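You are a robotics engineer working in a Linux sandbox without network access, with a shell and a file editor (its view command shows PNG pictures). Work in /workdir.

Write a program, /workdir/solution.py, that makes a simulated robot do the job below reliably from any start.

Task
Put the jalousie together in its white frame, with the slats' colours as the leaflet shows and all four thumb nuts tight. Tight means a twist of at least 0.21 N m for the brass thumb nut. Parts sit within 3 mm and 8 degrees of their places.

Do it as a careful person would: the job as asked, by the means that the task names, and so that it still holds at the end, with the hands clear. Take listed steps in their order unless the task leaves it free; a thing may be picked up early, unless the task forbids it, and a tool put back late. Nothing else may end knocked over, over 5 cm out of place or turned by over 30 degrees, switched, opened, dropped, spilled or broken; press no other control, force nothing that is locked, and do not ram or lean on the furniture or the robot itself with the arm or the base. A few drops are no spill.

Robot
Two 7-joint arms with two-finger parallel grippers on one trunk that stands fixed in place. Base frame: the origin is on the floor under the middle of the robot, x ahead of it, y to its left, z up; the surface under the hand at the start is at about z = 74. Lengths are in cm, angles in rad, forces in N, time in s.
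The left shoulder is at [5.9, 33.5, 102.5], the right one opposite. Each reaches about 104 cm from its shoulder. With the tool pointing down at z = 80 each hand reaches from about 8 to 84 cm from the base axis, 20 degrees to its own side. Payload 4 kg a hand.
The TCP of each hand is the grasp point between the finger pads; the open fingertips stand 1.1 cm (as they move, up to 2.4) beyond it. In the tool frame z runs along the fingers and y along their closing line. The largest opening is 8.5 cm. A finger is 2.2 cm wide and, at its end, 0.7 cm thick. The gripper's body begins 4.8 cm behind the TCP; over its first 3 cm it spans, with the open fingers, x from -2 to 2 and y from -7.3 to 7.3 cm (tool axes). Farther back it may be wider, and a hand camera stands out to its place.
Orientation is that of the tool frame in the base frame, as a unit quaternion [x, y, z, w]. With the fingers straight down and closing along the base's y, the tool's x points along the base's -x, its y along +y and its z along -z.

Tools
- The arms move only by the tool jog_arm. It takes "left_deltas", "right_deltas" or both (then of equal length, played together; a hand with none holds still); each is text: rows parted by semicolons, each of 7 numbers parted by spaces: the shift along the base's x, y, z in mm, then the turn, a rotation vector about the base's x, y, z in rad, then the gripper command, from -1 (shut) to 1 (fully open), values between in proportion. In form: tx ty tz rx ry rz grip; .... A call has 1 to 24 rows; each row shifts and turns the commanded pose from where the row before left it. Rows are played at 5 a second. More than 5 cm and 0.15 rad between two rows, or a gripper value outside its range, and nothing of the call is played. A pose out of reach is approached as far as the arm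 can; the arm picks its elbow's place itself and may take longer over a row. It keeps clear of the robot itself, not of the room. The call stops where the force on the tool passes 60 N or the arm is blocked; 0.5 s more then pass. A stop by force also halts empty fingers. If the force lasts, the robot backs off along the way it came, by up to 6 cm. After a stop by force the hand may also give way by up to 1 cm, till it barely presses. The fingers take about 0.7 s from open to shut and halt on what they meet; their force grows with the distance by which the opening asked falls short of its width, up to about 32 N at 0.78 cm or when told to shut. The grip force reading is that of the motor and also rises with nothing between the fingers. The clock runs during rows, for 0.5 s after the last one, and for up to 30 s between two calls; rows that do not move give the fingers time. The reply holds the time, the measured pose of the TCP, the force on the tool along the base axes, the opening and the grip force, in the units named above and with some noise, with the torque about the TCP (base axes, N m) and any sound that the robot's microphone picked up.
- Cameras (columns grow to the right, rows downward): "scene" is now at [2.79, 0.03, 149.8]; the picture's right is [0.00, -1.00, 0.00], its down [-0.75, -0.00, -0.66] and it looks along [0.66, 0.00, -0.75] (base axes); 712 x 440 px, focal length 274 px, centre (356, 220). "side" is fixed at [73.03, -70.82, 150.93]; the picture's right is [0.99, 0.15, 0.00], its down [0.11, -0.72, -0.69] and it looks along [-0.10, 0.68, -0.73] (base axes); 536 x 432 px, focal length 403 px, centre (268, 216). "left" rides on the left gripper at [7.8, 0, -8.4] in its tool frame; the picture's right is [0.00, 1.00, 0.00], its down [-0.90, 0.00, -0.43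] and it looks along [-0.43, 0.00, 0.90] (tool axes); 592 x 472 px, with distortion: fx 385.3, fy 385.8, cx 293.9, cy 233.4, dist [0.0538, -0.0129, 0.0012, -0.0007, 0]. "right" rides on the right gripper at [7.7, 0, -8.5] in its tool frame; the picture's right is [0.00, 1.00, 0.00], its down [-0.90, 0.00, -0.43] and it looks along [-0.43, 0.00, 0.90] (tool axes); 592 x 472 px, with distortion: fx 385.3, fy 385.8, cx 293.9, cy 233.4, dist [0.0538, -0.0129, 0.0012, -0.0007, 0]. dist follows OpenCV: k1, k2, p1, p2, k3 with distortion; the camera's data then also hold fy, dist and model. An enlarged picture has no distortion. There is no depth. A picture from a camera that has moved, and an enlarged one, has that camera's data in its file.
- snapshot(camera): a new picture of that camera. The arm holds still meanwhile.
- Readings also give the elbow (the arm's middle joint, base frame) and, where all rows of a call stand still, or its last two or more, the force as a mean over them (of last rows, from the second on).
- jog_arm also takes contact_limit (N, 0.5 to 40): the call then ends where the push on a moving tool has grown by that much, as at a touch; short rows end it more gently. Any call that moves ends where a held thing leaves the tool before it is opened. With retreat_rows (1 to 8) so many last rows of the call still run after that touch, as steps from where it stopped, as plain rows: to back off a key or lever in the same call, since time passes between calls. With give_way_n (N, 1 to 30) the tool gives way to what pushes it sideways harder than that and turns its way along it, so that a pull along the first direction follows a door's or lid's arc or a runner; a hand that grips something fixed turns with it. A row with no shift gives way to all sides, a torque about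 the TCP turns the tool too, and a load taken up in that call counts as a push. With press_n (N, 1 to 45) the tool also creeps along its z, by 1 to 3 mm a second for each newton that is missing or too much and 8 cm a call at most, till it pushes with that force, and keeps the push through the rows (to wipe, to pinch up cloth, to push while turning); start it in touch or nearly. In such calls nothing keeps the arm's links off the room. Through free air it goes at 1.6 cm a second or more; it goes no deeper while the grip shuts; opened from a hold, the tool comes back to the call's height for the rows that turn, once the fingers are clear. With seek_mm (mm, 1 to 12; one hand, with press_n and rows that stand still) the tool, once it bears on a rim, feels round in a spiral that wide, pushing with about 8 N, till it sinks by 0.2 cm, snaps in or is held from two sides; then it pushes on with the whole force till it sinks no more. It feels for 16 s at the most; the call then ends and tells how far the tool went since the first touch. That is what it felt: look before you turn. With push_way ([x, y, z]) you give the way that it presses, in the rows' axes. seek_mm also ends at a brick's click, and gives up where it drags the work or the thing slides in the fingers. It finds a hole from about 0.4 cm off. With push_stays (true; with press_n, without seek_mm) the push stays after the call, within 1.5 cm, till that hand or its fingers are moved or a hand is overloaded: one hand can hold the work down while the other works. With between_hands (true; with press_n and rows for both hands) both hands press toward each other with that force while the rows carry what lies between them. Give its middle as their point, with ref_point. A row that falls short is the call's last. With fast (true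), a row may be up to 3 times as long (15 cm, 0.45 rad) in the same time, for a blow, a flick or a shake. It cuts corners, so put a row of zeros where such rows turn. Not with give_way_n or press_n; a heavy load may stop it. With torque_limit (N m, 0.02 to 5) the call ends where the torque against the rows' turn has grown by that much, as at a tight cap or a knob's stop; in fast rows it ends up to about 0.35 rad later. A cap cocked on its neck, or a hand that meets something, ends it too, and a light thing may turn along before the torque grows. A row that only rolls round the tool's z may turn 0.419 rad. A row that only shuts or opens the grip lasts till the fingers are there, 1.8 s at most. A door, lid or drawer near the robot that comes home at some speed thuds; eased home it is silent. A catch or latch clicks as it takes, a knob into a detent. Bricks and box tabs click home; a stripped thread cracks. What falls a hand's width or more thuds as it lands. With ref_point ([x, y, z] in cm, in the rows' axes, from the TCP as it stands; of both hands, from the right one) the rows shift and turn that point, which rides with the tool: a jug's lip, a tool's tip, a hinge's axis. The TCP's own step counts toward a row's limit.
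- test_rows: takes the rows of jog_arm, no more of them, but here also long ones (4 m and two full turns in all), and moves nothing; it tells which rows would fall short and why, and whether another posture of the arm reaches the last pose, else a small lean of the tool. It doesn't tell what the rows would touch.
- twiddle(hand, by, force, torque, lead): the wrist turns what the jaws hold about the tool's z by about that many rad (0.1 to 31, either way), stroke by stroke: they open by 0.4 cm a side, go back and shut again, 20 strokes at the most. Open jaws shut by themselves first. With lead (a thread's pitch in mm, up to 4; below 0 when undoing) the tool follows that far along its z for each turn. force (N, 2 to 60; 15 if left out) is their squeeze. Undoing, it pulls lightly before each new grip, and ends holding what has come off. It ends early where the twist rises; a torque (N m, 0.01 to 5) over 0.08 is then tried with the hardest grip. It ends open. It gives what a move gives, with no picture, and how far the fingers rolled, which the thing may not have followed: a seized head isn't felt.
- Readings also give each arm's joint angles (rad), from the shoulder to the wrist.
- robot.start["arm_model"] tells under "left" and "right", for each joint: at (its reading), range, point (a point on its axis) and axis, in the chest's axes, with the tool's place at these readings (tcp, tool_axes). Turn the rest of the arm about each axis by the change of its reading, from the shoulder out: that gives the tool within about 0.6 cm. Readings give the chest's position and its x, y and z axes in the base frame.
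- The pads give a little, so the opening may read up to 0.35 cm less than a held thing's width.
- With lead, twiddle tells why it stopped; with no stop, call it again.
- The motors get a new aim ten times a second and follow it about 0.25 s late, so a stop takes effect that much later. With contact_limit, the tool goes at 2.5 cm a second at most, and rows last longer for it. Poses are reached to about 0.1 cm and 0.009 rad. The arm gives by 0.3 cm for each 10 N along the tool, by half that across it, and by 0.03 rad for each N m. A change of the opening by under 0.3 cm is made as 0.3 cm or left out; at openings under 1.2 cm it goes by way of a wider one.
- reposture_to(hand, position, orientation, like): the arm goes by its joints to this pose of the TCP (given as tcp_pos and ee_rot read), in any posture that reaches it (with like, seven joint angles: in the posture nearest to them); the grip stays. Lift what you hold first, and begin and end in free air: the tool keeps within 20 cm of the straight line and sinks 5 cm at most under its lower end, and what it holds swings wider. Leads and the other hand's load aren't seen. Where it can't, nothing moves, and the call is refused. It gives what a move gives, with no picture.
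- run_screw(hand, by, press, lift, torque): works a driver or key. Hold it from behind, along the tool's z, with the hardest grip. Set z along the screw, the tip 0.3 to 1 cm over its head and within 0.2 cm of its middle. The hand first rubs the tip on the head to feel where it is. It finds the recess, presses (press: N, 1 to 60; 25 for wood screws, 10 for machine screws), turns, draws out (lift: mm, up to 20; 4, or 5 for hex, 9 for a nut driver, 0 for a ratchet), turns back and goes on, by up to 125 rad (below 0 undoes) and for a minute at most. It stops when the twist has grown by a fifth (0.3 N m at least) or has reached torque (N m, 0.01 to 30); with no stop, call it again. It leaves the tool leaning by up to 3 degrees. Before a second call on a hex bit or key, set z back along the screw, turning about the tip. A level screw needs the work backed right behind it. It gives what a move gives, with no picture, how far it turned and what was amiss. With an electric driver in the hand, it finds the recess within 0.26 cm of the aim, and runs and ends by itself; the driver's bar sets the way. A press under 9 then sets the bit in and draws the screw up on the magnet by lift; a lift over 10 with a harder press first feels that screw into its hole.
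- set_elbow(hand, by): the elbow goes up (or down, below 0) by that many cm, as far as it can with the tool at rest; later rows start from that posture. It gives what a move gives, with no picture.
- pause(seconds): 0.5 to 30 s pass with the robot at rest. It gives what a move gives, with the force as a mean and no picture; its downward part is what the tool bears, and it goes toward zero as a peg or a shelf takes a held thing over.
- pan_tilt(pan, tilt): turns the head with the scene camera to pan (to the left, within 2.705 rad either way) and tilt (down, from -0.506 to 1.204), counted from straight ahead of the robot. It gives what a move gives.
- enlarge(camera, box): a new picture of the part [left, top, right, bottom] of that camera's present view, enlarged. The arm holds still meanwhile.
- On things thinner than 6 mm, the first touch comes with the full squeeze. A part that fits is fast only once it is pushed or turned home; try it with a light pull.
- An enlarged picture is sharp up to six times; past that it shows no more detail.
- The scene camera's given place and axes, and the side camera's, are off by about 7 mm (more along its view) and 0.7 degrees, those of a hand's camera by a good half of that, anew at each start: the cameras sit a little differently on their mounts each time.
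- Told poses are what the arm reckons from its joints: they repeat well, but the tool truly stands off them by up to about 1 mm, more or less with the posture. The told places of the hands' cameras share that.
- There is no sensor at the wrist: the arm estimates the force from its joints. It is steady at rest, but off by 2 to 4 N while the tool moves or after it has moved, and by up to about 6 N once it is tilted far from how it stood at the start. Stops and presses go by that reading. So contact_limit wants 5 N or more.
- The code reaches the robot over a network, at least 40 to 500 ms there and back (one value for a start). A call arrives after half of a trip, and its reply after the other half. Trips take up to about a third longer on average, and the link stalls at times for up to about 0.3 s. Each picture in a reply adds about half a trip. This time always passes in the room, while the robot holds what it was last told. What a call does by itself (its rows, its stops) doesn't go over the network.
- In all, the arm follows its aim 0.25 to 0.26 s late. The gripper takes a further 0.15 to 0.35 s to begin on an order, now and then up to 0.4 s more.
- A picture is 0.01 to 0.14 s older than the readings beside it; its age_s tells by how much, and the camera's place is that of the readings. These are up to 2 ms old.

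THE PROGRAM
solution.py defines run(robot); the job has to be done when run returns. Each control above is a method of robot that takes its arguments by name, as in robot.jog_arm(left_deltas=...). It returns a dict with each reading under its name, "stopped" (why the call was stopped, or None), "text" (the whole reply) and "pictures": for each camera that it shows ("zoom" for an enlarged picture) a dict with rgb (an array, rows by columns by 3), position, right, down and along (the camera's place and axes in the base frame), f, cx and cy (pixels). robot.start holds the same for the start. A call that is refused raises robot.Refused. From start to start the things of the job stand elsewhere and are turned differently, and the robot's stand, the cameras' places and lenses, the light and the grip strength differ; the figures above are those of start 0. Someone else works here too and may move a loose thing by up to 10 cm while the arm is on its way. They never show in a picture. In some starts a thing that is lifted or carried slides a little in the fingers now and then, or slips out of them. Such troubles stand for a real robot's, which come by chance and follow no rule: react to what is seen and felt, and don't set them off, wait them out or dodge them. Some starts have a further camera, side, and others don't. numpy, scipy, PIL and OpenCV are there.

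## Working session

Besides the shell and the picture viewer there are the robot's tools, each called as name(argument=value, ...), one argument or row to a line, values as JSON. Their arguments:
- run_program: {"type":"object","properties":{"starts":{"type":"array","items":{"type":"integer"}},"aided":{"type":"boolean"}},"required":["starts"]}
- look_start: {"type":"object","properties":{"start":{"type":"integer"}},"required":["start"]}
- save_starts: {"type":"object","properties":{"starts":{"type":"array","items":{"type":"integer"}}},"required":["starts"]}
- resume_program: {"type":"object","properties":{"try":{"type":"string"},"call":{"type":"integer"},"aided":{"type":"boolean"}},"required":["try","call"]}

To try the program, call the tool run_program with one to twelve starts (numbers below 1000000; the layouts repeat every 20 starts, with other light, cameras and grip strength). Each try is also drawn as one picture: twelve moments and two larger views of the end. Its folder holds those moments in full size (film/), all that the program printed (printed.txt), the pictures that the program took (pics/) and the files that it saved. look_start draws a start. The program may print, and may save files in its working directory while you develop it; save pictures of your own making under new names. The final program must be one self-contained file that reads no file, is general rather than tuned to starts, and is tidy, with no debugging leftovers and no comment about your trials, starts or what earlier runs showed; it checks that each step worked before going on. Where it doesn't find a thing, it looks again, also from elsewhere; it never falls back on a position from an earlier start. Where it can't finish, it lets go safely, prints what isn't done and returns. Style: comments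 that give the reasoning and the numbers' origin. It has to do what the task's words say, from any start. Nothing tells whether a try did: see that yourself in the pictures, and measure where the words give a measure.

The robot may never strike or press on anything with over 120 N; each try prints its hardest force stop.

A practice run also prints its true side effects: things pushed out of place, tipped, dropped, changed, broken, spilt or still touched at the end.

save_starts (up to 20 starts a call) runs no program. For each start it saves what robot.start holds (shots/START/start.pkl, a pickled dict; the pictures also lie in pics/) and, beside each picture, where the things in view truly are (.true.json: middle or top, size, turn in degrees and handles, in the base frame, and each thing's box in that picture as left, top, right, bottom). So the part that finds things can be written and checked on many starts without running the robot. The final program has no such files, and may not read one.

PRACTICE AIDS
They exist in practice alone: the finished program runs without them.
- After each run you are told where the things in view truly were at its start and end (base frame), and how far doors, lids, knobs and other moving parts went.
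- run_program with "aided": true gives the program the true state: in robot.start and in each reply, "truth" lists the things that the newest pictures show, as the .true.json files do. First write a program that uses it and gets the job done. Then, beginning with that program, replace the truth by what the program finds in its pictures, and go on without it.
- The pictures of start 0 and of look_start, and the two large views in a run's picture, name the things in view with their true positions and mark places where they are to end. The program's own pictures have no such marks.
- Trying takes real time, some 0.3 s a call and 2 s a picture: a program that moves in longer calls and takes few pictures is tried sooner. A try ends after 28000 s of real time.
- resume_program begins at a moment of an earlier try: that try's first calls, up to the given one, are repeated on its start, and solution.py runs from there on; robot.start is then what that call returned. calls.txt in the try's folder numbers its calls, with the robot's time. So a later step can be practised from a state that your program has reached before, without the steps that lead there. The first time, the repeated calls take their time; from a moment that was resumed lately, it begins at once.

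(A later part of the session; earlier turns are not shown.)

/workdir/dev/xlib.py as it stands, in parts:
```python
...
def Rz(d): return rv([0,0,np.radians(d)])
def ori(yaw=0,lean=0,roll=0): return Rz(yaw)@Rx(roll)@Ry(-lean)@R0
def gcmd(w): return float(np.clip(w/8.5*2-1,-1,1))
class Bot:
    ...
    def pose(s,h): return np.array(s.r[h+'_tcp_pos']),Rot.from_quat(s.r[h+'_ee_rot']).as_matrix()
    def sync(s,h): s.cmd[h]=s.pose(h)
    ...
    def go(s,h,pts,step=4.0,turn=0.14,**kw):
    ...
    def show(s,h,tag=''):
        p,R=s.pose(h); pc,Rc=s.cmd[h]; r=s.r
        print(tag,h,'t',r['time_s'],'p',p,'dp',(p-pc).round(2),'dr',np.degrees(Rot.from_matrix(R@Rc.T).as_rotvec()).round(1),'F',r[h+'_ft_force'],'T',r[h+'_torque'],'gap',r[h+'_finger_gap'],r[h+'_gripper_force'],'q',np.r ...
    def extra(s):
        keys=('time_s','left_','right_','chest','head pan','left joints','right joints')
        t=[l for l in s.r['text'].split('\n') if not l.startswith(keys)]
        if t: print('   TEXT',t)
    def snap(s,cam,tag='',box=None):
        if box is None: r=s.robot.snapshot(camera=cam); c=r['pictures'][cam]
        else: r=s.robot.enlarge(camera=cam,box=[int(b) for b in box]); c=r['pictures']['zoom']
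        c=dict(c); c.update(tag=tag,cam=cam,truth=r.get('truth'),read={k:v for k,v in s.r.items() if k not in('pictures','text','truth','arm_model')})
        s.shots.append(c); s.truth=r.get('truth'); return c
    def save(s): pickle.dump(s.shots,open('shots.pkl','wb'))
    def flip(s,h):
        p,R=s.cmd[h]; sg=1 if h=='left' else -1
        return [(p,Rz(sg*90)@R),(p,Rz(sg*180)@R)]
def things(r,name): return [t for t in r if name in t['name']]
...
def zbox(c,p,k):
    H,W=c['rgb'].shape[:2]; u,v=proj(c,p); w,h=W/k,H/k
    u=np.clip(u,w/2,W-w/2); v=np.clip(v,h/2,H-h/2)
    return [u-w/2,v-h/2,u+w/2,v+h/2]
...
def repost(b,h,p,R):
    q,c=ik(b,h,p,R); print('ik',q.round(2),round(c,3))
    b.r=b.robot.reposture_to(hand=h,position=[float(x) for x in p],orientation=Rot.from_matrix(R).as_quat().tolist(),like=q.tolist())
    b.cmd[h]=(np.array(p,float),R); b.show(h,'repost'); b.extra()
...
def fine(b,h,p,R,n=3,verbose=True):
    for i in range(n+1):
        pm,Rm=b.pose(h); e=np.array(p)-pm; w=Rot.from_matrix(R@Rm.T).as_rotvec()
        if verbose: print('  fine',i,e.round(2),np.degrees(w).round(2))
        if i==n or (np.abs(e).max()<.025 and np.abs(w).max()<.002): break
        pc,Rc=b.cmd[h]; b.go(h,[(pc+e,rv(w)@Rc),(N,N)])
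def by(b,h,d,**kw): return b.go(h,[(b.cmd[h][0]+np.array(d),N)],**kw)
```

```bash
cd /workdir; d=$(ls -d runs/* | tail -1); cut -c1-200 $d/printed.txt | sed 's/ q \[.*//' | grep -v '^STOP'
```

```text
shut 186.8 yaw 135.6 F [2.9, 0.4, 1.4] T [0.2, -0.04, 0.08] 2.95 34.5 None
turn 187.7 yaw 133.7 F [4.2, 1.0, 0.8] T [0.25, -0.14, 0.05] 2.95 34.4 None
open 189.0 yaw 133.7 F [1.1, -0.5, 0.0] T [0.32, -0.08, 0.03] 3.85 0.1 None
shut 192.7 yaw -166.3 F [-4.0, 5.9, 4.0] T [0.5, 0.12, -0.02] 2.73 34.8 None
turn 195.6 yaw 133.5 F [-2.8, 3.3, 5.5] T [0.31, -0.24, 0.02] 2.73 34.9 None
open 197.3 yaw 133.5 F [0.2, 0.5, -0.7] T [0.14, -0.25, 0.01] 3.75 0.1 None
shut 201.1 yaw -166.2 F [-2.5, 5.3, 4.0] T [0.51, -0.26, -0.01] 2.73 35.0 None
turn 204.1 yaw 133.7 F [-0.9, 1.5, 2.0] T [0.56, 0.12, 0.18] 2.73 35.0 None
open 205.8 yaw 133.7 F [2.1, -0.8, -2.7] T [0.44, 0.1, 0.15] 3.75 0.0 None
shut 209.5 yaw -166.1 F [-2.3, 6.4, 1.5] T [0.53, -0.2, -0.06] 2.73 34.8 None
turn 212.4 yaw 133.7 F [-2.2, 2.5, 4.4] T [0.33, -0.24, -0.07] 2.73 34.3 None
open 214.2 yaw 133.7 F [0.1, -0.2, -0.1] T [0.16, -0.23, -0.05] 3.75 0.0 None
shut 217.8 yaw -166.2 F [-1.0, 6.3, 2.8] T [0.32, -0.11, -0.1] 2.73 34.9 None
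turn 220.7 yaw 133.7 F [-0.9, 1.4, 4.1] T [0.48, 0.03, -0.03] 2.73 35.2 None
open 222.5 yaw 133.6 F [1.5, -1.9, 0.1] T [0.41, -0.02, -0.07] 3.75 0.0 None
shut 226.1 yaw -166.0 F [-1.2, 7.1, 2.8] T [0.42, -0.15, 0.02] 2.73 34.8 None
turn 229.1 yaw 133.6 F [0.0, 1.5, 4.5] T [0.15, 0.08, 0.03] 2.73 35.2 None
open 230.8 yaw 133.6 F [1.9, 0.2, 0.0] T [0.08, 0.07, 0.0] 3.75 0.1 None
shut 234.6 yaw -166.3 F [-1.2, 4.9, 3.0] T [0.64, 0.02, -0.22] 2.73 35.1 None
turn 238.8 yaw 133.5 F [0.2, 2.2, 3.5] T [0.21, -0.05, 0.09] 2.73 35.6 None
open 240.5 yaw 133.4 F [1.6, -0.4, -0.5] T [0.18, -0.05, 0.08] 3.75 0.1 None
shut 244.1 yaw -166.0 F [-1.3, 5.5, 3.2] T [0.39, -0.16, -0.05] 2.75 34.6 None
turn 247.1 yaw 133.5 F [-1.6, 0.5, 3.7] T [0.29, 0.04, 0.1] 2.73 34.6 None
open 249.0 yaw 133.5 F [1.8, -0.8, -0.7] T [0.25, 0.02, 0.06] 3.8 0.0 None
shut 252.7 yaw -166.2 F [-1.6, 4.4, 2.6] T [0.49, -0.22, -0.03] 2.73 34.9 None
turn 255.6 yaw 133.6 F [-2.0, 0.4, 4.4] T [0.26, -0.04, 0.14] 2.73 34.3 None
open 257.4 yaw 133.7 F [1.3, -0.4, 0.0] T [0.19, -0.06, 0.11] 3.8 0.0 None
shut 261.2 yaw -166.1 F [-2.6, 3.2, 2.2] T [0.68, -0.05, -0.1] 2.75 34.8 None
turn 264.1 yaw 133.5 F [-3.3, -0.1, 2.4] T [0.5, -0.23, 0.02] 2.73 34.9 None
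open 265.7 yaw 133.4 F [0.4, -2.0, -2.0] T [0.58, -0.21, -0.01] 3.8 0.0 None
shut 269.3 yaw -166.2 F [-1.8, 4.3, 1.7] T [0.42, -0.12, 0.03] 2.73 35.1 None
turn 272.3 yaw 133.6 F [-4.0, 0.5, 3.9] T [0.23, -0.31, 0.02] 2.73 35.2 None
open 273.8 yaw 133.7 F [-0.3, 0.0, -0.5] T [0.19, -0.28, 0.01] 3.8 0.1 None
shut 277.6 yaw -166.2 F [-0.5, 3.9, 1.8] T [0.58, 0.05, -0.12] 2.75 34.3 None
turn 280.6 yaw 133.5 F [-2.3, -1.9, 2.8] T [0.62, -0.1, 0.02] 2.73 34.5 None
open 282.5 yaw 133.6 F [0.6, -3.1, -1.8] T [0.61, -0.29, 0.0] 3.8 0.1 None
shut 286.2 yaw -166.3 F [-2.5, 3.1, 2.8] T [0.48, -0.24, -0.15] 2.75 34.9 None
turn 289.9 yaw 133.5 F [-2.4, 0.1, 2.2] T [0.42, -0.08, 0.07] 2.73 34.6 None
open 291.6 yaw 133.4 F [0.5, -0.9, -2.3] T [0.43, -0.23, 0.05] 3.8 0.0 None
shut 295.3 yaw -166.2 F [-2.4, 5.5, 3.7] T [0.23, -0.04, -0.01] 2.73 34.6 None
turn 298.6 yaw 133.3 F [-1.3, -1.7, 4.7] T [0.52, 0.07, 0.1] 2.73 34.2 None
open 300.4 yaw 133.5 F [1.1, -1.9, -1.1] T [0.5, -0.09, 0.08] 3.8 0.1 None
shut 304.2 yaw -166.2 F [-1.3, 4.0, 2.8] T [0.37, -0.19, -0.07] 2.73 34.3 None
turn 307.2 yaw 133.5 F [-2.2, -1.0, 3.4] T [0.48, 0.16, 0.14] 2.67 34.8 None
open 308.9 yaw 133.7 F [1.3, -1.5, -1.1] T [0.49, -0.03, 0.1] 3.8 0.1 None
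shut 312.6 yaw -166.2 F [-1.4, 5.3, 2.3] T [0.27, -0.23, -0.02] 2.73 34.9 None
turn 315.5 yaw 133.7 F [-1.3, -1.0, 3.1] T [0.34, 0.29, 0.06] 2.73 35.0 None
open 317.4 yaw 133.7 F [1.4, -1.1, -1.7] T [0.36, 0.08, 0.01] 3.8 0.1 None
shut 321.2 yaw -166.2 F [-0.8, 4.7, 2.7] T [0.23, -0.15, 0.0] 2.73 35.2 None
turn 324.2 yaw 133.4 F [-1.5, -1.5, 4.9] T [0.51, 0.02, 0.05] 2.73 34.8 None
open 325.9 yaw 133.3 F [1.3, -1.6, -1.6] T [0.51, -0.12, 0.04] 3.8 0.1 None
step 329.8 yaw -170.4 F [-1.0, -1.1, -1.7] T [0.36, -0.22, -0.11] 3.8 0.0 None
   TRUTH brass thumb nut [56.5, -18.0, 80.2] -164.0 0 [79.3, 81.1]
step 331.6 yaw -174.6 F [-0.4, -1.8, -1.9] T [0.39, -0.15, -0.17] 3.8 0.1 None
   TRUTH brass thumb nut [56.5, -18.0, 80.2] -164.0 0 [79.3, 81.1]
step 333.5 yaw -178.5 F [-0.9, -0.4, -1.0] T [0.33, -0.21, -0.14] 3.8 0.2 None
   TRUTH brass thumb nut [56.5, -18.0, 80.2] -165.0 0 [79.3, 81.1]
step 335.3 yaw 177.6 F [-0.3, -0.9, -1.3] T [0.31, -0.13, -0.04] 3.8 0.0 None
   TRUTH brass thumb nut [56.5, -18.0, 80.2] -165.0 0 [79.3, 81.1]
step 337.2 yaw 173.6 F [0.6, -0.9, -0.6] T [0.25, -0.01, -0.02] 3.8 0.0 None
   TRUTH brass thumb nut [56.5, -18.0, 80.2] -165.0 0 [79.3, 81.1]
step 339.0 yaw 169.6 F [0.9, -0.4, 1.3] T [0.03, -0.14, 0.0] 3.8 0.1 None
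   TRUTH brass thumb nut [56.5, -18.0, 80.2] -165.0 0 [79.3, 81.1]
step 340.9 yaw 165.6 F [1.6, -0.6, 0.4] T [0.12, 0.04, -0.01] 3.8 0.0 None
   TRUTH brass thumb nut [56.5, -18.0, 80.2] -165.0 0 [79.3, 81.1]
step 342.7 yaw 161.5 F [2.3, -0.1, -0.1] T [0.12, 0.05, 0.08] 3.8 0.1 None
   TRUTH brass thumb nut [56.5, -18.0, 80.2] -165.0 0 [79.3, 81.1]
step 344.6 yaw 157.3 F [1.7, -0.2, -0.5] T [0.16, 0.07, 0.01] 3.8 0.0 None
   TRUTH brass thumb nut [56.5, -18.0, 80.2] -165.0 0 [79.3, 81.1]
step 346.4 yaw 153.5 F [1.7, -1.3, -0.6] T [0.25, 0.09, 0.09] 3.8 0.0 None
   TRUTH brass thumb nut [56.5, -18.0, 80.2] -165.0 0 [79.3, 81.1]
step 348.3 yaw 149.4 F [1.8, -1.8, 0.2] T [0.27, 0.07, 0.11] 3.8 0.0 None
   TRUTH brass thumb nut [56.5, -18.0, 80.2] -165.0 0 [79.3, 81.1]
step 350.1 yaw 145.5 F [1.4, -2.3, -0.4] T [0.46, -0.01, 0.13] 3.8 0.0 None
   TRUTH brass thumb nut [56.5, -18.0, 80.2] -165.0 0 [79.3, 81.1]
step 352.0 yaw 141.6 F [0.3, -1.9, -1.4] T [0.49, -0.17, 0.08] 3.8 0.1 None
   TRUTH brass thumb nut [56.5, -18.0, 80.2] -165.0 0 [79.3, 81.1]
step 353.8 yaw 137.4 F [0.5, -0.9, -0.4] T [0.29, -0.19, 0.13] 3.8 0.0 None
   TRUTH brass thumb nut [56.5, -18.0, 80.2] -165.0 0 [79.3, 81.1]
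open 355.1 yaw 137.5 F [0.4, -0.8, -0.1] T [0.27, -0.2, 0.13] 3.8 0.1 None
```

```bash
cd /workdir; cat > dev/e5.py <<'E'
def run(robot):
    b=Bot(robot); h='right'; U=np.array([0,0,1.]); A=np.array([56.5,-17.98,79.28+2.7]); L=25
    def P(yaw): return (A-Rz(yaw)@[.7,0,0],ori(yaw,L))
    by(b,h,10*U); repost(b,h,P(75)[0]+8*U,P(75)[1]); b.go(h,[P(75),(N,N)],step=1.5); fine(b,h,*P(75),n=1,verbose=False)
    def Y():
        R=b.pose(h)[1]; return np.degrees(np.arctan2(R[0,1],-R[1,1]))
    y=75
    for k in range(16):
        b.go(h,[(N,N,-1)]); y-=8
        b.go(h,[P(y)]+[(N,N)]*3); r=b.r; y1=Y(); b.extra()
        b.go(h,[(N,N,gcmd(3.6))]+[(N,N)]*5); r2=b.r; b.extra()
        b.snap('scene'); t=min(things(b.truth,'nut'),key=lambda t:np.linalg.norm(np.array(t['centre'])-A))
        print(k,'yaw %.1f %.1f'%(y1,Y()),'Tz',r[h+'_torque'][2],r2[h+'_torque'][2],'dF',(np.array(r[h+'_ft_force'])-r2[h+'_ft_force']).round(1),'gap',r[h+'_finger_gap'],t['yaw'],t['centre'][2],r['stopped'])
        if y<10: 
            for _ in range(6): y+=10; b.go(h,[P(y)])
E
cat dev/xlib.py dev/e5.py > solution.py
```

```text
(no output)
```

resume_program(
  try="runs/006_start1",
  call=102,
  aided=true,
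)

```text
start 1: the program ran to its end; ended at 387 s after 80 calls; force stops 0; side effects: none; picture: runs/007_start1/film.png
truly, at the start (base frame, cm): jalousie slat middle [65.5, 32.7, 76.8], turned -90.0 degrees; jalousie slat middle [65.5, 21.9, 76.8], turned -90.0 degrees; jalousie slat middle [65.5, 30.0, 76.8], turned -90.0 degrees; jalousie slat middle [65.5, 19.2, 76.8], turned -90.0 degrees; jalousie slat middle [65.5, 27.2, 76.8], turned -90.0 degrees; jalousie slat middle [65.5, 16.4, 76.8], turned -90.0 degrees; jalousie slat middle [65.5, 24.6, 76.8], turned -90.0 degrees; jalousie slat middle [65.5, 13.8, 76.8], turned -90.0 degrees; cover batten middle [62.2, -27.0, 76.3], turned 0.0 degrees; cover batten middle [62.2, -32.8, 76.3], turned 0.0 degrees; brass thumb nut middle [48.4, -37.4, 74.9], turned -176.0 degrees; brass thumb nut middle [46.5, -46.4, 74.9], turned 152.0 degrees; brass thumb nut middle [60.0, -47.4, 74.9], turned 87.0 degrees; brass thumb nut middle [62.7, -40.2, 75.7], turned 25.0 degrees; jalousie frame middle [64.0, -5.5, 77.3], turned -90.0 degrees; jalousie leaflet middle [86.9, 15.7, 87.3], turned -90.0 degrees
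truly, at the end (base frame, cm): jalousie slat middle [65.5, 32.7, 76.8], turned -90.0 degrees; jalousie slat middle [65.5, 21.9, 76.8], turned -90.0 degrees; jalousie slat middle [65.5, 30.0, 76.8], turned -90.0 degrees; jalousie slat middle [65.5, 19.2, 76.8], turned -90.0 degrees; jalousie slat middle [65.5, 27.2, 76.8], turned -90.0 degrees; jalousie slat middle [65.5, 16.4, 76.8], turned -90.0 degrees; jalousie slat middle [65.5, 24.6, 76.8], turned -90.0 degrees; jalousie slat middle [65.5, 13.8, 76.8], turned -90.0 degrees; cover batten middle [56.5, -5.7, 78.8], turned 90.0 degrees; cover batten middle [62.2, -32.8, 76.3], turned 0.0 degrees; brass thumb nut middle [48.4, -37.4, 74.9], turned -176.0 degrees; brass thumb nut middle [56.5, -18.0, 80.3], turned -113.0 degrees; brass thumb nut middle [60.0, -47.4, 74.9], turned 87.0 degrees; brass thumb nut middle [62.7, -40.2, 75.7], turned 25.0 degrees; jalousie frame middle [63.9, -5.6, 77.3], turned -90.0 degrees; sorbet maker leaflet middle [87.1, -26.7, 87.3], turned 90.0 degrees
ik [-0.13  0.59 -0.25  1.68 -0.4   0.78  1.51] 0.0
repost right t 279.7 p [ 56.32 -18.66  90.01] dp [ 0.   -0.    0.03] dr [ 0.   0.  -0.1] F [0.3, -2.1, -2.2] T [0.52, -0.17, -0.01] gap 2.73 0.2 q [-0.13, 0.59, -0.25, 1.68, -0.4, 0.78, 1.51]
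0 yaw 67.2 67.2 Tz 0.18 0.15 dF [2.9 2.6 0.1] gap 2.52 7.0 80.4 None
1 yaw 59.1 59.1 Tz 0.05 0.06 dF [2.9 2.2 0.1] gap 2.52 -1.0 80.4 None
2 yaw 51.2 50.7 Tz 0.09 0.03 dF [ 2.   0.4 -0.1] gap 2.52 -10.0 80.4 None
3 yaw 43.3 43.3 Tz 0.07 0.09 dF [0.2 0.5 0.2] gap 2.52 -17.0 80.4 None
4 yaw 35.2 35.2 Tz 0.09 0.1 dF [-0.8  1.   0.6] gap 2.52 -25.0 80.4 None
5 yaw 26.9 26.9 Tz -0.11 -0.05 dF [-1.2 -1.7 -0.1] gap 2.52 -33.0 80.4 None
6 yaw 18.8 18.8 Tz 0.07 0.03 dF [-1.4 -3.5  0.7] gap 2.52 -41.0 80.4 None
7 yaw 10.9 10.9 Tz 0.06 0.06 dF [-0.1  0.2  0.2] gap 2.52 -49.0 80.4 None
8 yaw 3.3 3.3 Tz 0.08 0.09 dF [ 0.3 -0.3  0.5] gap 2.52 -57.0 80.4 None
9 yaw 55.0 55.0 Tz 0.07 0.13 dF [-0.8  0.9  2.4] gap 2.52 -65.0 80.4 None
10 yaw 47.2 47.2 Tz 0.02 0.01 dF [-1.6  0.9  0.6] gap 2.52 -72.0 80.4 None
11 yaw 39.2 39.0 Tz 0.19 0.21 dF [-0.2  0.7  0.4] gap 2.52 -81.0 80.4 None
12 yaw 30.9 30.9 Tz 0.16 0.11 dF [-0.6  1.   1.3] gap 2.52 -89.0 80.4 None
13 yaw 23.1 23.0 Tz 0.1 0.11 dF [-0.3 -0.3  2.2] gap 2.52 -97.0 80.3 None
14 yaw 15.1 15.1 Tz 0.07 0.1 dF [-0.3 -1.   0.2] gap 2.52 -105.0 80.3 None
15 yaw 7.0 7.0 Tz 0.08 0.09 dF [0.  0.1 0.1] gap 2.52 -113.0 80.3 None
```

```bash
cd /workdir; tail -1 runs/007_start1/calls.txt; cat > dev/e5.py <<'E'
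def run(robot):
    b=Bot(robot); h='right'; U=np.array([0,0,1.]); A=np.array([56.5,-17.98,79.28+2.7]); L=25
    def P(yaw): return (A-Rz(yaw)@[.7,0,0],ori(yaw,L))
    def Y():
        R=b.pose(h)[1]; return np.degrees(np.arctan2(R[0,1],-R[1,1]))
    y=7; step=20; n=0
    for k in range(45):
        if y<15: 
            b.go(h,[P(y+10*i) for i in range(1,7)]); y+=60
        b.go(h,[(N,N,-1)]); y-=step
        b.go(h,[P(y)]+[(N,N)]*3); r=b.r; y1=Y(); b.extra()
        b.go(h,[(N,N,gcmd(3.6))]+[(N,N)]*5); r2=b.r; b.extra()
        dT=r[h+'_torque'][2]-r2[h+'_torque'][2]
        if dT>.08: step=7
        if step==7:
            n+=1
            b.snap('scene'); t=min(things(b.truth,'nut'),key=lambda t:np.linalg.norm(np.array(t['centre'])-A))
            print(k,'yaw %.1f %.1f'%(y1,Y()),'Tz',r[h+'_torque'][2],'dT %.2f'%dT,'dF',(np.array(r[h+'_ft_force'])-r2[h+'_ft_force']).round(1),'gap',r[h+'_finger_gap'],t['yaw'],t['centre'][2],r['stopped'])
            if n>=14: break
        else: print(k,y,'%.2f'%dT,end='; ')
E
cat dev/xlib.py dev/e5.py > solution.py
```

```text
182 386.8 s jog_arm
```

resume_program(
  try="runs/007_start1",
  call=182,
  aided=true,
)

```text
start 1: the program ran to its end; ended at 501 s after 72 calls; force stops 0; side effects: none; picture: runs/008_start1/film.png
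truly, at the start (base frame, cm): jalousie slat middle [65.5, 32.7, 76.8], turned -90.0 degrees; jalousie slat middle [65.5, 21.9, 76.8], turned -90.0 degrees; jalousie slat middle [65.5, 30.0, 76.8], turned -90.0 degrees; jalousie slat middle [65.5, 19.2, 76.8], turned -90.0 degrees; jalousie slat middle [65.5, 27.2, 76.8], turned -90.0 degrees; jalousie slat middle [65.5, 16.4, 76.8], turned -90.0 degrees; jalousie slat middle [65.5, 24.6, 76.8], turned -90.0 degrees; jalousie slat middle [65.5, 13.8, 76.8], turned -90.0 degrees; cover batten middle [62.2, -27.0, 76.3], turned 0.0 degrees; cover batten middle [62.2, -32.8, 76.3], turned 0.0 degrees; brass thumb nut middle [48.4, -37.4, 74.9], turned -176.0 degrees; brass thumb nut middle [46.5, -46.4, 74.9], turned 152.0 degrees; brass thumb nut middle [60.0, -47.4, 74.9], turned 87.0 degrees; brass thumb nut middle [62.7, -40.2, 75.7], turned 25.0 degrees; jalousie frame middle [64.0, -5.5, 77.3], turned -90.0 degrees; jalousie leaflet middle [86.9, 15.7, 87.3], turned -90.0 degrees
truly, at the end (base frame, cm): jalousie slat middle [65.5, 32.7, 76.8], turned -90.0 degrees; jalousie slat middle [65.5, 21.9, 76.8], turned -90.0 degrees; jalousie slat middle [65.5, 30.0, 76.8], turned -90.0 degrees; jalousie slat middle [65.5, 19.2, 76.8], turned -90.0 degrees; jalousie slat middle [65.5, 27.2, 76.8], turned -90.0 degrees; jalousie slat middle [65.5, 16.4, 76.8], turned -90.0 degrees; jalousie slat middle [65.5, 24.6, 76.8], turned -90.0 degrees; jalousie slat middle [65.5, 13.8, 76.8], turned -90.0 degrees; cover batten middle [56.5, -5.7, 78.8], turned 90.0 degrees; cover batten middle [62.2, -32.8, 76.3], turned 0.0 degrees; brass thumb nut middle [48.4, -37.4, 74.9], turned -176.0 degrees; brass thumb nut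 middle [56.6, -18.0, 80.3], turned 56.0 degrees; brass thumb nut middle [60.0, -47.4, 74.9], turned 87.0 degrees; brass thumb nut middle [62.7, -40.2, 75.7], turned 25.0 degrees; jalousie frame middle [63.9, -5.6, 77.3], turned -90.0 degrees; sorbet maker leaflet middle [87.1, -26.7, 87.3], turned 90.0 degrees
0 47 0.04; 1 27 0.03; 2 7 0.00; 3 47 0.05; 4 yaw 26.8 26.8 Tz 0.11 dT 0.09 dF [-1.9  1.9  0.6] gap 2.52 146.0 80.3 None
5 yaw 19.9 20.0 Tz 0.11 dT 0.05 dF [1.1 3.  1.4] gap 2.52 139.0 80.3 None
6 yaw 12.8 12.8 Tz 0.04 dT 0.08 dF [-1.7  1.9 -0.2] gap 2.52 132.0 80.3 None
7 yaw 65.7 65.7 Tz 0.09 dT 0.00 dF [ 0.   0.4 -0.1] gap 2.52 125.0 80.3 None
8 yaw 58.8 58.8 Tz -0.05 dT 0.02 dF [-0.3  0.1 -0.3] gap 2.52 119.0 80.3 None
9 yaw 51.8 51.8 Tz 0.15 dT 0.00 dF [-0.1  0.4  0. ] gap 2.52 112.0 80.3 None
10 yaw 44.7 44.7 Tz 0.14 dT 0.08 dF [-0.1  0.6  0.5] gap 2.52 104.0 80.3 None
11 yaw 37.6 37.6 Tz 0.03 dT -0.01 dF [-0.6  0.9  0.1] gap 2.52 97.0 80.3 None
12 yaw 30.7 30.7 Tz 0.09 dT 0.01 dF [-3.2  1.4  0. ] gap 2.52 90.0 80.3 None
13 yaw 23.7 23.7 Tz 0.14 dT 0.05 dF [ 1.4  3.1 -0.2] gap 2.52 83.0 80.3 None
14 yaw 16.7 16.7 Tz 0.13 dT 0.04 dF [-1.5  0.9  1.8] gap 2.52 76.0 80.3 None
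15 yaw 9.7 9.7 Tz 0.05 dT 0.12 dF [0.6 2.7 0. ] gap 2.52 69.0 80.3 None
16 yaw 62.9 63.0 Tz 0.08 dT -0.03 dF [-0.7  0.5 -0.2] gap 2.52 63.0 80.3 None
17 yaw 55.7 55.8 Tz 0.13 dT 0.03 dF [-0.8 -0.3  0.4] gap 2.52 56.0 80.3 None
```

```bash
cd /workdir; d=$(ls -d runs/* | tail -1); head -c 600 $d/printed.txt; grep -n 'jog' $d/calls.txt | tail -1
```

```text
0 47 0.04; 1 27 0.03; 2 7 0.00; 3 47 0.05; 4 yaw 26.8 26.8 Tz 0.11 dT 0.09 dF [-1.9  1.9  0.6] gap 2.52 146.0 80.3 None
5 yaw 19.9 20.0 Tz 0.11 dT 0.05 dF [1.1 3.  1.4] gap 2.52 139.0 80.3 None
6 yaw 12.8 12.8 Tz 0.04 dT 0.08 dF [-1.7  1.9 -0.2] gap 2.52 132.0 80.3 None
7 yaw 65.7 65.7 Tz 0.09 dT 0.00 dF [ 0.   0.4 -0.1] gap 2.52 125.0 80.3 None
8 yaw 58.8 58.8 Tz -0.05 dT 0.02 dF [-0.3  0.1 -0.3] gap 2.52 119.0 80.3 None
9 yaw 51.8 51.8 Tz 0.15 dT 0.00 dF [-0.1  0.4  0. ] gap 2.52 112.0 80.3 None
10 yaw 44.7 44.7 Tz 0.14 dT 0.08 dF [-0.1  0.6  0.5] gap 2.52 104.0 80.3 None
11 yaw 37.6 37.6 Tz253:253 500.9 s jog_arm
```

```bash
cd /workdir; tail -1 runs/008_start1/calls.txt; sed -i 's/y=7; step=20; n=0/y=56; step=20; n=0/; s/if dT>.08: step=7/if dT>.16: step=6/; s/if step==7:/if step==6:/; s/if n>=14/if n>=16/' dev/e5.py; cat dev/xlib.py dev/e5.py > solution.py
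```

```text
254 501.1 s snapshot
```

resume_program(
  try="runs/008_start1",
  call=254,
  aided=true,
)

```text
start 1: the program ran to its end; ended at 677 s after 106 calls; force stops 0; side effects: none; picture: runs/009_start1/film.png
truly, at the start (base frame, cm): jalousie slat middle [65.5, 32.7, 76.8], turned -90.0 degrees; jalousie slat middle [65.5, 21.9, 76.8], turned -90.0 degrees; jalousie slat middle [65.5, 30.0, 76.8], turned -90.0 degrees; jalousie slat middle [65.5, 19.2, 76.8], turned -90.0 degrees; jalousie slat middle [65.5, 27.2, 76.8], turned -90.0 degrees; jalousie slat middle [65.5, 16.4, 76.8], turned -90.0 degrees; jalousie slat middle [65.5, 24.6, 76.8], turned -90.0 degrees; jalousie slat middle [65.5, 13.8, 76.8], turned -90.0 degrees; cover batten middle [62.2, -27.0, 76.3], turned 0.0 degrees; cover batten middle [62.2, -32.8, 76.3], turned 0.0 degrees; brass thumb nut middle [48.4, -37.4, 74.9], turned -176.0 degrees; brass thumb nut middle [46.5, -46.4, 74.9], turned 152.0 degrees; brass thumb nut middle [60.0, -47.4, 74.9], turned 87.0 degrees; brass thumb nut middle [62.7, -40.2, 75.7], turned 25.0 degrees; jalousie frame middle [64.0, -5.5, 77.3], turned -90.0 degrees; jalousie leaflet middle [86.9, 15.7, 87.3], turned -90.0 degrees
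truly, at the end (base frame, cm): jalousie slat middle [65.5, 32.7, 76.8], turned -90.0 degrees; jalousie slat middle [65.5, 21.9, 76.8], turned -90.0 degrees; jalousie slat middle [65.5, 30.0, 76.8], turned -90.0 degrees; jalousie slat middle [65.5, 19.2, 76.8], turned -90.0 degrees; jalousie slat middle [65.5, 27.2, 76.8], turned -90.0 degrees; jalousie slat middle [65.5, 16.4, 76.8], turned -90.0 degrees; jalousie slat middle [65.5, 24.6, 76.8], turned -90.0 degrees; jalousie slat middle [65.5, 13.8, 76.8], turned -90.0 degrees; cover batten middle [56.6, -5.5, 78.8], turned 89.0 degrees; cover batten middle [62.2, -32.8, 76.3], turned 0.0 degrees; brass thumb nut middle [48.4, -37.4, 74.9], turned -176.0 degrees; brass thumb nut middle [56.5, -17.9, 80.2], turned 150.0 degrees; brass thumb nut middle [60.0, -47.4, 74.9], turned 87.0 degrees; brass thumb nut middle [62.7, -40.2, 75.7], turned 25.0 degrees; jalousie frame middle [64.0, -5.5, 77.3], turned -90.0 degrees; sorbet maker leaflet middle [87.1, -26.7, 87.3], turned 90.0 degrees
0 36 0.03; 1 16 -0.04; 2 -4 0.01; 3 36 -0.04; 4 16 -0.09; 5 -4 -0.02; 6 36 -0.06; 7 16 0.02; 8 -4 -0.02; 9 36 -0.03; 10 16 -0.03; 11 -4 0.07; 12 yaw 36.4 35.8 Tz 0.3 dT 0.17 dF [ 4.1 -1.9  0.3] gap 2.52 157.0 80.2 None
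13 yaw 30.6 29.5 Tz 0.49 dT 0.26 dF [1.  0.5 0.8] gap 2.55 153.0 80.2 None
14 yaw 24.3 23.7 Tz 0.77 dT 0.67 dF [0.  1.  0.6] gap 2.67 152.0 80.2 None
15 yaw 18.3 17.9 Tz 0.21 dT 0.20 dF [ 1.5  1.4 -0.1] gap 2.75 151.0 80.2 None
16 yaw 12.6 11.7 Tz 0.26 dT 0.28 dF [-0.5 -0.9 -0.1] gap 2.85 151.0 80.2 None
17 yaw 66.5 65.9 Tz 0.37 dT 0.22 dF [ 4.2  0.6 -0.2] gap 2.88 151.0 80.2 None
18 yaw 59.9 59.9 Tz 0.34 dT 0.19 dF [2.7 0.6 0.3] gap 2.88 151.0 80.2 None
19 yaw 53.9 53.7 Tz 0.26 dT 0.11 dF [ 2.9 -1.3  0.4] gap 2.88 151.0 80.2 None
20 yaw 47.7 47.7 Tz 0.14 dT 0.03 dF [ 2.9 -0.9  0.8] gap 2.8 151.0 80.2 None
21 yaw 41.5 41.8 Tz -0.05 dT -0.12 dF [ 3.9 -0.4  0.6] gap 2.73 151.0 80.2 None
22 yaw 35.3 35.4 Tz -0.21 dT -0.36 dF [ 3.1 -1.6 -0.3] gap 2.6 151.0 80.2 None
23 yaw 30.3 29.7 Tz 0.38 dT 0.11 dF [ 1.7 -0.6 -0.2] gap 2.52 151.0 80.2 None
24 yaw 24.6 23.5 Tz 0.62 dT 0.42 dF [ 1.9 -0.2 -0.1] gap 2.65 150.0 80.2 None
25 yaw 18.5 17.9 Tz 0.78 dT 0.52 dF [ 3.5 -0.4  0.3] gap 2.75 150.0 80.2 None
26 yaw 12.3 11.7 Tz 0.38 dT 0.25 dF [ 0.2 -1.2  1.2] gap 2.8 150.0 80.2 None
27 yaw 66.1 66.2 Tz 0.33 dT 0.16 dF [5.2 1.1 0.1] gap 2.88 150.0 80.2 None
```

```bash
cd /workdir; cat > dev/e6.py <<'E'
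def run(robot):
    b=Bot(robot); T=robot.start['truth']; U=np.array([0,0,1.])
    F=np.array(things(T,'frame')[0]['centre']); F[2]=78.3
    def near(name,p): return min(things(b.r['truth'],name),key=lambda t:np.linalg.norm(np.array(t['centre'])-p))
    def go(h,pts,**k):
        b.go(h,pts,**k); p,R=b.pose(h); pc,Rc=b.cmd[h]
        if np.linalg.norm(p-pc)>.4 or Rot.from_matrix(R@Rc.T).magnitude()>.03:
            b.show(h,'SHORT'); b.extra(); b.sync(h); repost(b,h,pc,Rc)
    PARK={'left':[32,55,100],'right':[32,-60,100]}
    for h,sg in(('left',1),('right',-1)):
        p,R=b.cmd[h]; go(h,b.flip(h),turn=.4); go(h,[(PARK[h],ori(0,0))])
    b.r=robot.pan_tilt(pan=0,tilt=.9); c=b.snap('scene','over')
    for y in(28,0,-30): b.snap('scene','over%d'%y,zbox(c,F+[-3,y,-2],4))
    b.snap('scene','leaf',zbox(c,F+[20,21,6],4))
    r=robot.test_rows(right_deltas='600 0 0 0 0 0 1;0 0 0 0 0 3 1'); print({k:v for k,v in r.items() if k!='truth'})
    def view(h,target,dist,yaw,lean,roll,tag):
        R=ori(yaw,lean,roll); al=R@np.array([-.43,0,.9]); cam=np.array(target)-al*dist
        go(h,[(cam-R@np.array([7.8,0,-8.4]),R),(N,N)]); print(tag,np.round(b.r[h+'_joint angles'],1).tolist(),end=' '); return b.snap(h,tag)
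    L=15 if F[0]<62 else 25
    for a in[(0,L,0),(0,L,35),(90,35,0),(60,L-10,0),(-25,L-5,0)]: view('right',F+[-2,0,0],26,*a,'calR')
    view('right',F+[-2,-24,-1.5],30,0,25,0,'battens')
    nuts=things(b.snap('scene','tr')['truth'],'nut'); nuts.sort(key=lambda t:-t['tilt'])
    for t in nuts[:2]:
        p=np.array(t['centre']); l=10 if p[0]<55 else 28 if p[0]<76 else 38
        view('right',p,19,0,l,0,'nutA'); view('right',p,19,0,l,25,'nutB')
    go('right',[([45,-35,98],ori(0,0))])
    for a in[(0,L+5,0),(-70,35,0),(-20,L+5,-30)]: view('left',F+[-2,3,0],28,*a,'calL')
    view('left',F+[1.5,28.7,0],24,0,L,0,'rack'); print()
    h='left'; R=ori(0,15)
    for s in sorted(things(b.r['truth'],'slat'),key=lambda t:t['centre'][1])[:8:2]:
        p=np.array(s['centre'])+[0,0,2.9]; go(h,[(p+6*U,R,gcmd(1.8))]); s2=near('slat',p)
        if s2['centre']!=s['centre']: print('MOVED',s,s2); continue
        go(h,[(p,R)],step=1.5); go(h,[(N,N,-1)]); rel=np.array(near('slat',p)['centre'])-b.pose(h)[0]
        for q in(p+5*U,np.r_[F[0]-13,p[1],p[2]+5],np.r_[F[0]-13,F[1]+15,p[2]+3],p+5*U):
            go(h,[(q,R)],step=3); t=near('slat',q-2.9*U); d=np.array(t['centre'])-b.pose(h)[0]-rel
            if np.abs(d).max()>.16 or t['tilt']>1 or b.r['stopped']: print('SLIDE',b.r['time_s'],(q-p).round(0),d.round(1),t['yaw'],t['tilt'],b.r[h+'_finger_gap'],b.r['stopped']); b.snap(h,'slide')
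            if b.r[h+'_finger_gap']<.3: break
        else: go(h,[(p+.1*U,R)],step=.6,contact_limit=8); go(h,[(N,N,gcmd(1.8))]); go(h,[(p+6*U,R)])
    b.save()
E
cat dev/xlib.py dev/e6.py > solution.py
```

```text
(no output)
```

run_program(
  starts=[0,10,19],
  aided=true,
)

```text
start 0: the program ran to its end; ended at 149 s after 79 calls; force stops 0; side effects: none; picture: runs/010_start0/film.png
truly, at the start (base frame, cm): jalousie slat middle [75.5, 37.7, 76.8], turned -90.0 degrees; jalousie slat middle [75.5, 26.9, 76.8], turned -90.0 degrees; jalousie slat middle [75.5, 35.0, 76.8], turned -90.0 degrees; jalousie slat middle [75.5, 24.1, 76.8], turned -90.0 degrees; jalousie slat middle [75.5, 32.2, 76.8], turned -90.0 degrees; jalousie slat middle [75.5, 21.4, 76.8], turned -90.0 degrees; jalousie slat middle [75.5, 29.6, 76.8], turned -90.0 degrees; jalousie slat middle [75.5, 18.8, 76.8], turned -90.0 degrees; cover batten middle [72.2, -22.0, 76.3], turned 0.0 degrees; cover batten middle [72.2, -27.8, 76.3], turned 0.0 degrees; brass thumb nut middle [58.8, 4.9, 74.9], turned 52.0 degrees; brass thumb nut middle [67.0, -39.7, 75.2], turned 26.0 degrees; brass thumb nut middle [72.5, -41.4, 74.9], turned -28.0 degrees; brass thumb nut middle [74.7, -32.9, 75.7], turned 105.0 degrees; jalousie frame middle [74.0, -0.5, 77.3], turned -90.0 degrees; peg cap middle [63.0, -47.7, 75.8], turned -90.0 degrees
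truly, at the end (base frame, cm): jalousie slat middle [75.5, 37.7, 76.8], turned -90.0 degrees; jalousie slat middle [75.5, 26.7, 76.8], turned -90.0 degrees; jalousie slat middle [73.2, 27.8, 77.8], turned -90.0 degrees; jalousie slat middle [75.7, 24.0, 76.8], turned -90.0 degrees; jalousie slat middle [75.5, 32.3, 76.8], turned -90.0 degrees; jalousie slat middle [75.8, 21.5, 76.8], turned -90.0 degrees; jalousie slat middle [75.4, 29.5, 76.8], turned -90.0 degrees; jalousie slat middle [75.6, 18.6, 76.8], turned -90.0 degrees; cover batten middle [72.2, -22.0, 76.3], turned 0.0 degrees; cover batten middle [72.2, -27.8, 76.3], turned 0.0 degrees; brass thumb nut middle [58.8, 4.9, 74.9], turned 52.0 degrees; brass thumb nut middle [67.0, -39.7, 75.2], turned 26.0 degrees; brass thumb nut middle [72.5, -41.4, 74.9], turned -28.0 degrees; brass thumb nut middle [74.7, -32.9, 75.7], turned 105.0 degrees; jalousie leaflet middle [96.9, 20.7, 87.3], turned -90.0 degrees; peg cap middle [63.0, -47.7, 75.8], turned -90.0 degrees
{'stopped': None, 'text': 'right hand would fall short: row 1, 2 (row 1: joint 4 at its end (1 is at the shoulder); short by 23.7 cm and 0.0 rad; no clear posture reaches the last pose from here)', 'right hand would fall short': 'row 1, 2 (row 1: joint 4 at its end (1 is at the shoulder); short by 23.7 cm and 0.0 rad; no clear posture reaches the last pose from here)', 'pictures': {}}
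calR [1.1, 1.0, 1.2, 1.2, -0.9, 1.0, -0.0] calR [0.6, 0.8, 0.7, 1.6, -1.5, 0.9, 0.8] calR [0.3, 1.1, 0.6, 0.8, -1.1, 1.5, 1.7] calR [0.6, 1.1, 0.9, 0.7, -0.9, 1.4, 0.9] calR [0.9, 1.2, 1.3, 0.7, -0.9, 1.4, -0.7] battens [0.8, 0.8, 1.1, 1.5, -0.9, 0.9, 0.5] nutA [0.4, 0.8, 0.8, 1.9, -1.5, 0.6, 1.4] nutB [-0.0, 0.9, 0.7, 1.8, -1.5, 1.1, 1.4] nutA [1.4, 1.1, 1.2, 1.6, -1.0, 0.7, -0.0] nutB [1.1, 0.8, 0.8, 2.0, -2.0, 0.6, 1.0] calL [1.1, 0.9, 1.2, 1.4, -0.8, 0.9, 0.0] calL [0.2, 0.8, 0.1, 1.2, -0.8, 1.0, 1.5] calL [0.2, 0.7, 0.2, 1.4, -1.1, 0.9, 0.8] rack [0.5, 0.7, 0.7, 1.5, -0.7, 0.7, 0.4] 
STOP stopped in row 9 (left hand): the force on the tool changed by as much as was asked; the commanded pose now lies on the row's line, as far along as the tool got
STOP stopped in row 9 (left hand): the held thing left the tool; the commanded pose is now the measured one
SLIDE 148.1 [0. 0. 5.] [ 0.   2.6 -4.9] -90.0 0 0.0 stopped in row 9 (left hand): the held thing left the tool; the commanded pose is now the measured one

start 10: the program ran to its end; ended at 107 s after 78 calls; force stops 0; side effects: none; picture: runs/010_start10/film.png
truly, at the start (base frame, cm): jalousie slat middle [65.5, 27.6, 76.8], turned -90.0 degrees; jalousie slat middle [65.5, 16.8, 76.8], turned -90.0 degrees; jalousie slat middle [65.5, 24.9, 76.8], turned -90.0 degrees; jalousie slat middle [65.5, 14.1, 76.8], turned -90.0 degrees; jalousie slat middle [65.5, 22.2, 76.8], turned -90.0 degrees; jalousie slat middle [65.5, 11.4, 76.8], turned -90.0 degrees; jalousie slat middle [65.5, 19.6, 76.8], turned -90.0 degrees; jalousie slat middle [65.5, 8.7, 76.8], turned -90.0 degrees; cover batten middle [62.2, -32.0, 76.3], turned 0.0 degrees; cover batten middle [62.2, -37.8,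 76.3], turned 0.0 degrees; brass thumb nut middle [46.9, -42.9, 74.9], turned 38.0 degrees; brass thumb nut middle [50.4, -41.7, 75.3], turned -102.0 degrees; brass thumb nut middle [70.9, -51.8, 74.9], turned -146.0 degrees; brass thumb nut middle [48.2, -52.7, 74.9], turned -101.0 degrees; jalousie frame middle [64.0, -10.5, 77.3], turned -90.0 degrees
truly, at the end (base frame, cm): jalousie slat middle [65.5, 27.6, 76.8], turned -90.0 degrees; jalousie slat middle [65.5, 16.8, 76.8], turned -90.0 degrees; jalousie slat middle [63.2, 25.0, 76.8], turned -91.0 degrees; jalousie slat middle [65.4, 14.1, 76.8], turned -90.0 degrees; jalousie slat middle [65.5, 22.2, 76.8], turned -90.0 degrees; jalousie slat middle [65.7, 11.6, 76.8], turned -90.0 degrees; jalousie slat middle [65.5, 19.5, 76.8], turned -90.0 degrees; jalousie slat middle [65.6, 8.6, 76.8], turned -90.0 degrees; cover batten middle [62.2, -32.0, 76.3], turned 0.0 degrees; cover batten middle [62.2, -37.8, 76.3], turned 0.0 degrees; brass thumb nut middle [46.9, -42.9, 74.9], turned 38.0 degrees; brass thumb nut middle [50.4, -41.7, 75.3], turned -102.0 degrees; brass thumb nut middle [70.9, -51.8, 74.9], turned -146.0 degrees; brass thumb nut middle [48.2, -52.7, 74.9], turned -101.0 degrees; peg cap middle [53.0, -57.7, 75.8], turned -90.0 degrees; jalousie leaflet middle [86.9, 10.7, 87.3], turned -90.0 degrees
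{'stopped': None, 'text': 'right hand would fall short: row 1, 2 (row 1: joint 4 at its end (1 is at the shoulder); short by 23.7 cm and 0.0 rad; no clear posture reaches the last pose from here)', 'right hand would fall short': 'row 1, 2 (row 1: joint 4 at its end (1 is at the shoulder); short by 23.7 cm and 0.0 rad; no clear posture reaches the last pose from here)', 'pictures': {}}
calR [1.2, 0.7, 1.1, 1.7, -0.8, 0.7, 0.2] calR [0.2, 0.5, 0.4, 2.0, -1.5, 0.8, 1.1] calR [0.1, 0.8, 0.2, 1.3, -0.8, 1.3, 2.0] calR [0.6, 0.7, 0.6, 1.4, -0.6, 1.1, 1.2] calR [1.1, 0.8, 1.2, 1.4, -0.6, 1.0, -0.4] battens [0.6, 0.4, 0.8, 1.9, -0.7, 0.6, 0.7] nutA [0.3, 0.6, 0.7, 2.0, -0.8, 0.6, 1.0] nutB [-0.2, 0.7, 0.5, 1.8, -0.9, 1.1, 1.3] nutA [0.2, 0.5, 0.7, 2.1, -0.8, 0.6, 1.1] nutB [-0.3, 0.7, 0.5, 1.9, -0.9, 1.1, 1.4] calL [1.4, 0.9, 1.2, 1.4, -0.7, 0.9, -0.3] calL [0.2, 0.6, -0.2, 1.5, -0.5, 0.6, 1.2] calL [0.2, 0.6, -0.2, 1.7, -1.0, 0.4, 0.7] rack [0.7, 0.6, 0.6, 1.7, -0.4, 0.5, 0.0] 
SLIDE 79.7 [0. 0. 5.] [-0.1  0.  -0.2] -90.0 1 0.59 None
STOP stopped in row 4 (left hand): the held thing left the tool; the commanded pose is now the measured one
SLIDE 106.4 [-14.   0.   5.] [ 7.4  0.2 -5. ] -91.0 0 0.0 stopped in row 4 (left hand): the held thing left the tool; the commanded pose is now the measured one

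start 19: the program ran to its end; ended at 119 s after 79 calls; force stops 0; side effects: none; picture: runs/010_start19/film.png
truly, at the start (base frame, cm): jalousie slat middle [55.5, 32.6, 76.8], turned -90.0 degrees; jalousie slat middle [55.5, 21.8, 76.8], turned -90.0 degrees; jalousie slat middle [55.5, 29.9, 76.8], turned -90.0 degrees; jalousie slat middle [55.5, 19.1, 76.8], turned -90.0 degrees; jalousie slat middle [55.5, 27.2, 76.8], turned -90.0 degrees; jalousie slat middle [55.5, 16.4, 76.8], turned -90.0 degrees; jalousie slat middle [55.5, 24.5, 76.8], turned -90.0 degrees; jalousie slat middle [55.5, 13.7, 76.8], turned -90.0 degrees; cover batten middle [52.2, -27.0, 76.3], turned 0.0 degrees; cover batten middle [52.2, -32.8, 76.3], turned 0.0 degrees; brass thumb nut middle [41.4, -13.3, 74.9], turned 68.0 degrees; brass thumb nut middle [38.0, -40.1, 74.9], turned -175.0 degrees; brass thumb nut middle [47.9, -42.8, 75.7], turned 135.0 degrees; brass thumb nut middle [55.8, -37.6, 75.7], turned -37.0 degrees; jalousie frame middle [54.0, -5.5, 77.3], turned -90.0 degrees; jalousie leaflet middle [76.9, 15.7, 87.3], turned -90.0 degrees
truly, at the end (base frame, cm): jalousie slat middle [55.5, 32.6, 76.8], turned -90.0 degrees; jalousie slat middle [55.5, 22.0, 76.8], turned -90.0 degrees; jalousie slat middle [50.3, 21.3, 78.0], turned 90.0 degrees; jalousie slat middle [55.6, 19.2, 76.8], turned -90.0 degrees; jalousie slat middle [55.5, 27.2, 76.8], turned -90.0 degrees; jalousie slat middle [55.6, 16.5, 76.8], turned -90.0 degrees; jalousie slat middle [55.5, 24.5, 76.8], turned -90.0 degrees; jalousie slat middle [55.6, 13.6, 76.8], turned -90.0 degrees; cover batten middle [52.2, -27.0, 76.3], turned 0.0 degrees; cover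 batten middle [52.2, -32.8, 76.3], turned 0.0 degrees; brass thumb nut middle [41.4, -13.3, 74.9], turned 68.0 degrees; brass thumb nut middle [38.0, -40.1, 74.9], turned -175.0 degrees; brass thumb nut middle [47.9, -42.8, 75.7], turned 135.0 degrees; brass thumb nut middle [55.8, -37.6, 75.7], turned -37.0 degrees; jalousie leaflet middle [76.9, 15.7, 87.3], turned -90.0 degrees; peg cap middle [43.0, -52.7, 75.8], turned -90.0 degrees
{'stopped': None, 'text': 'right hand would fall short: row 1, 2 (row 1: joint 4 at its end (1 is at the shoulder); short by 23.7 cm and 0.0 rad; no clear posture reaches the last pose from here)', 'right hand would fall short': 'row 1, 2 (row 1: joint 4 at its end (1 is at the shoulder); short by 23.7 cm and 0.0 rad; no clear posture reaches the last pose from here)', 'pictures': {}}
calR [1.2, 0.6, 0.9, 1.7, -0.5, 0.9, -0.2] calR [0.2, 0.4, 0.2, 2.0, -1.2, 0.7, 0.9] calR [0.1, 0.6, 0.0, 1.7, -0.8, 1.0, 2.0] calR [0.9, 0.7, 0.6, 1.4, -0.5, 1.2, 0.9] calR [1.2, 0.8, 1.1, 1.5, -0.6, 1.2, -0.5] battens [1.0, 0.2, 1.1, 2.2, -0.4, 0.5, 0.3] nutA [1.2, 0.6, 0.9, 2.2, -0.7, 0.5, 0.1] nutB [0.1, 0.5, 0.0, 2.4, -1.4, 0.4, 1.2] nutA [0.1, 0.3, 0.4, 2.4, -0.6, 0.3, 0.9] nutB [-0.5, 0.5, 0.3, 2.2, -0.8, 0.8, 1.5] calL [1.5, 0.9, 1.4, 1.6, -0.8, 1.1, -0.1] calL [0.5, 0.4, 0.3, 1.9, -1.0, 0.7, 1.7] calL [0.5, 0.5, 0.4, 1.8, -1.1, 0.9, 0.8] rack [0.8, 0.5, 0.8, 1.8, -0.5, 0.7, 0.3] 
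STOP stopped in row 8 (left hand): the held thing left the tool; the commanded pose is now the measured one
SLIDE 118.3 [0. 0. 5.] [ 1.9 -0.  -4.6] -90.0 0 0.0 stopped in row 8 (left hand): the held thing left the tool; the commanded pose is now the measured one
```

```bash
cd /workdir; for d in $(ls -d runs/* | tail -3); do echo $d; stat -c %y $d/printed.txt; done; cut -c1-900 $d/printed.txt
```

```text
runs/010_start0
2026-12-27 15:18:03.061538844 +0000
runs/010_start10
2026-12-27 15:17:43.485448648 +0000
runs/010_start19
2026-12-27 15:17:46.957448492 +0000
{'stopped': None, 'text': 'right hand would fall short: row 1, 2 (row 1: joint 4 at its end (1 is at the shoulder); short by 23.7 cm and 0.0 rad; no clear posture reaches the last pose from here)', 'right hand would fall short': 'row 1, 2 (row 1: joint 4 at its end (1 is at the shoulder); short by 23.7 cm and 0.0 rad; no clear posture reaches the last pose from here)', 'pictures': {}}
calR [1.2, 0.6, 0.9, 1.7, -0.5, 0.9, -0.2] calR [0.2, 0.4, 0.2, 2.0, -1.2, 0.7, 0.9] calR [0.1, 0.6, 0.0, 1.7, -0.8, 1.0, 2.0] calR [0.9, 0.7, 0.6, 1.4, -0.5, 1.2, 0.9] calR [1.2, 0.8, 1.1, 1.5, -0.6, 1.2, -0.5] battens [1.0, 0.2, 1.1, 2.2, -0.4, 0.5, 0.3] nutA [1.2, 0.6, 0.9, 2.2, -0.7, 0.5, 0.1] nutB [0.1, 0.5, 0.0, 2.4, -1.4, 0.4, 1.2] nutA [0.1, 0.3, 0.4, 2.4, -0.6, 0.3, 0.9] nutB [-0.5, 0.5, 0.3, 2.2, -0.8, 0.8, 1.5] calL [1.5, 0.9, 1.4, 1.6, -0.8, 1.1, -0.1] calL [0.5, 0.4, 0.3, 1.9, -1.0, 0.7, 1.7] calL [0.5, 0.5, 0.4, 1.8, -1.1, 0.9, 0.8] rack [0.8, 0.5, 0.8, 1.8, -0.5, 0.7, 0.3] 
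STOP stopped in row 8 (left hand): the held thing left the tool; the commanded pose is now the measured one
SLIDE 118.3 [0. 0. 5.] [ 1.9 -0.  -4.6] -90.0 0 0.0 stopped in row 8 (left hand): the held thing left the tool; the commanded pose is now the measured one
```

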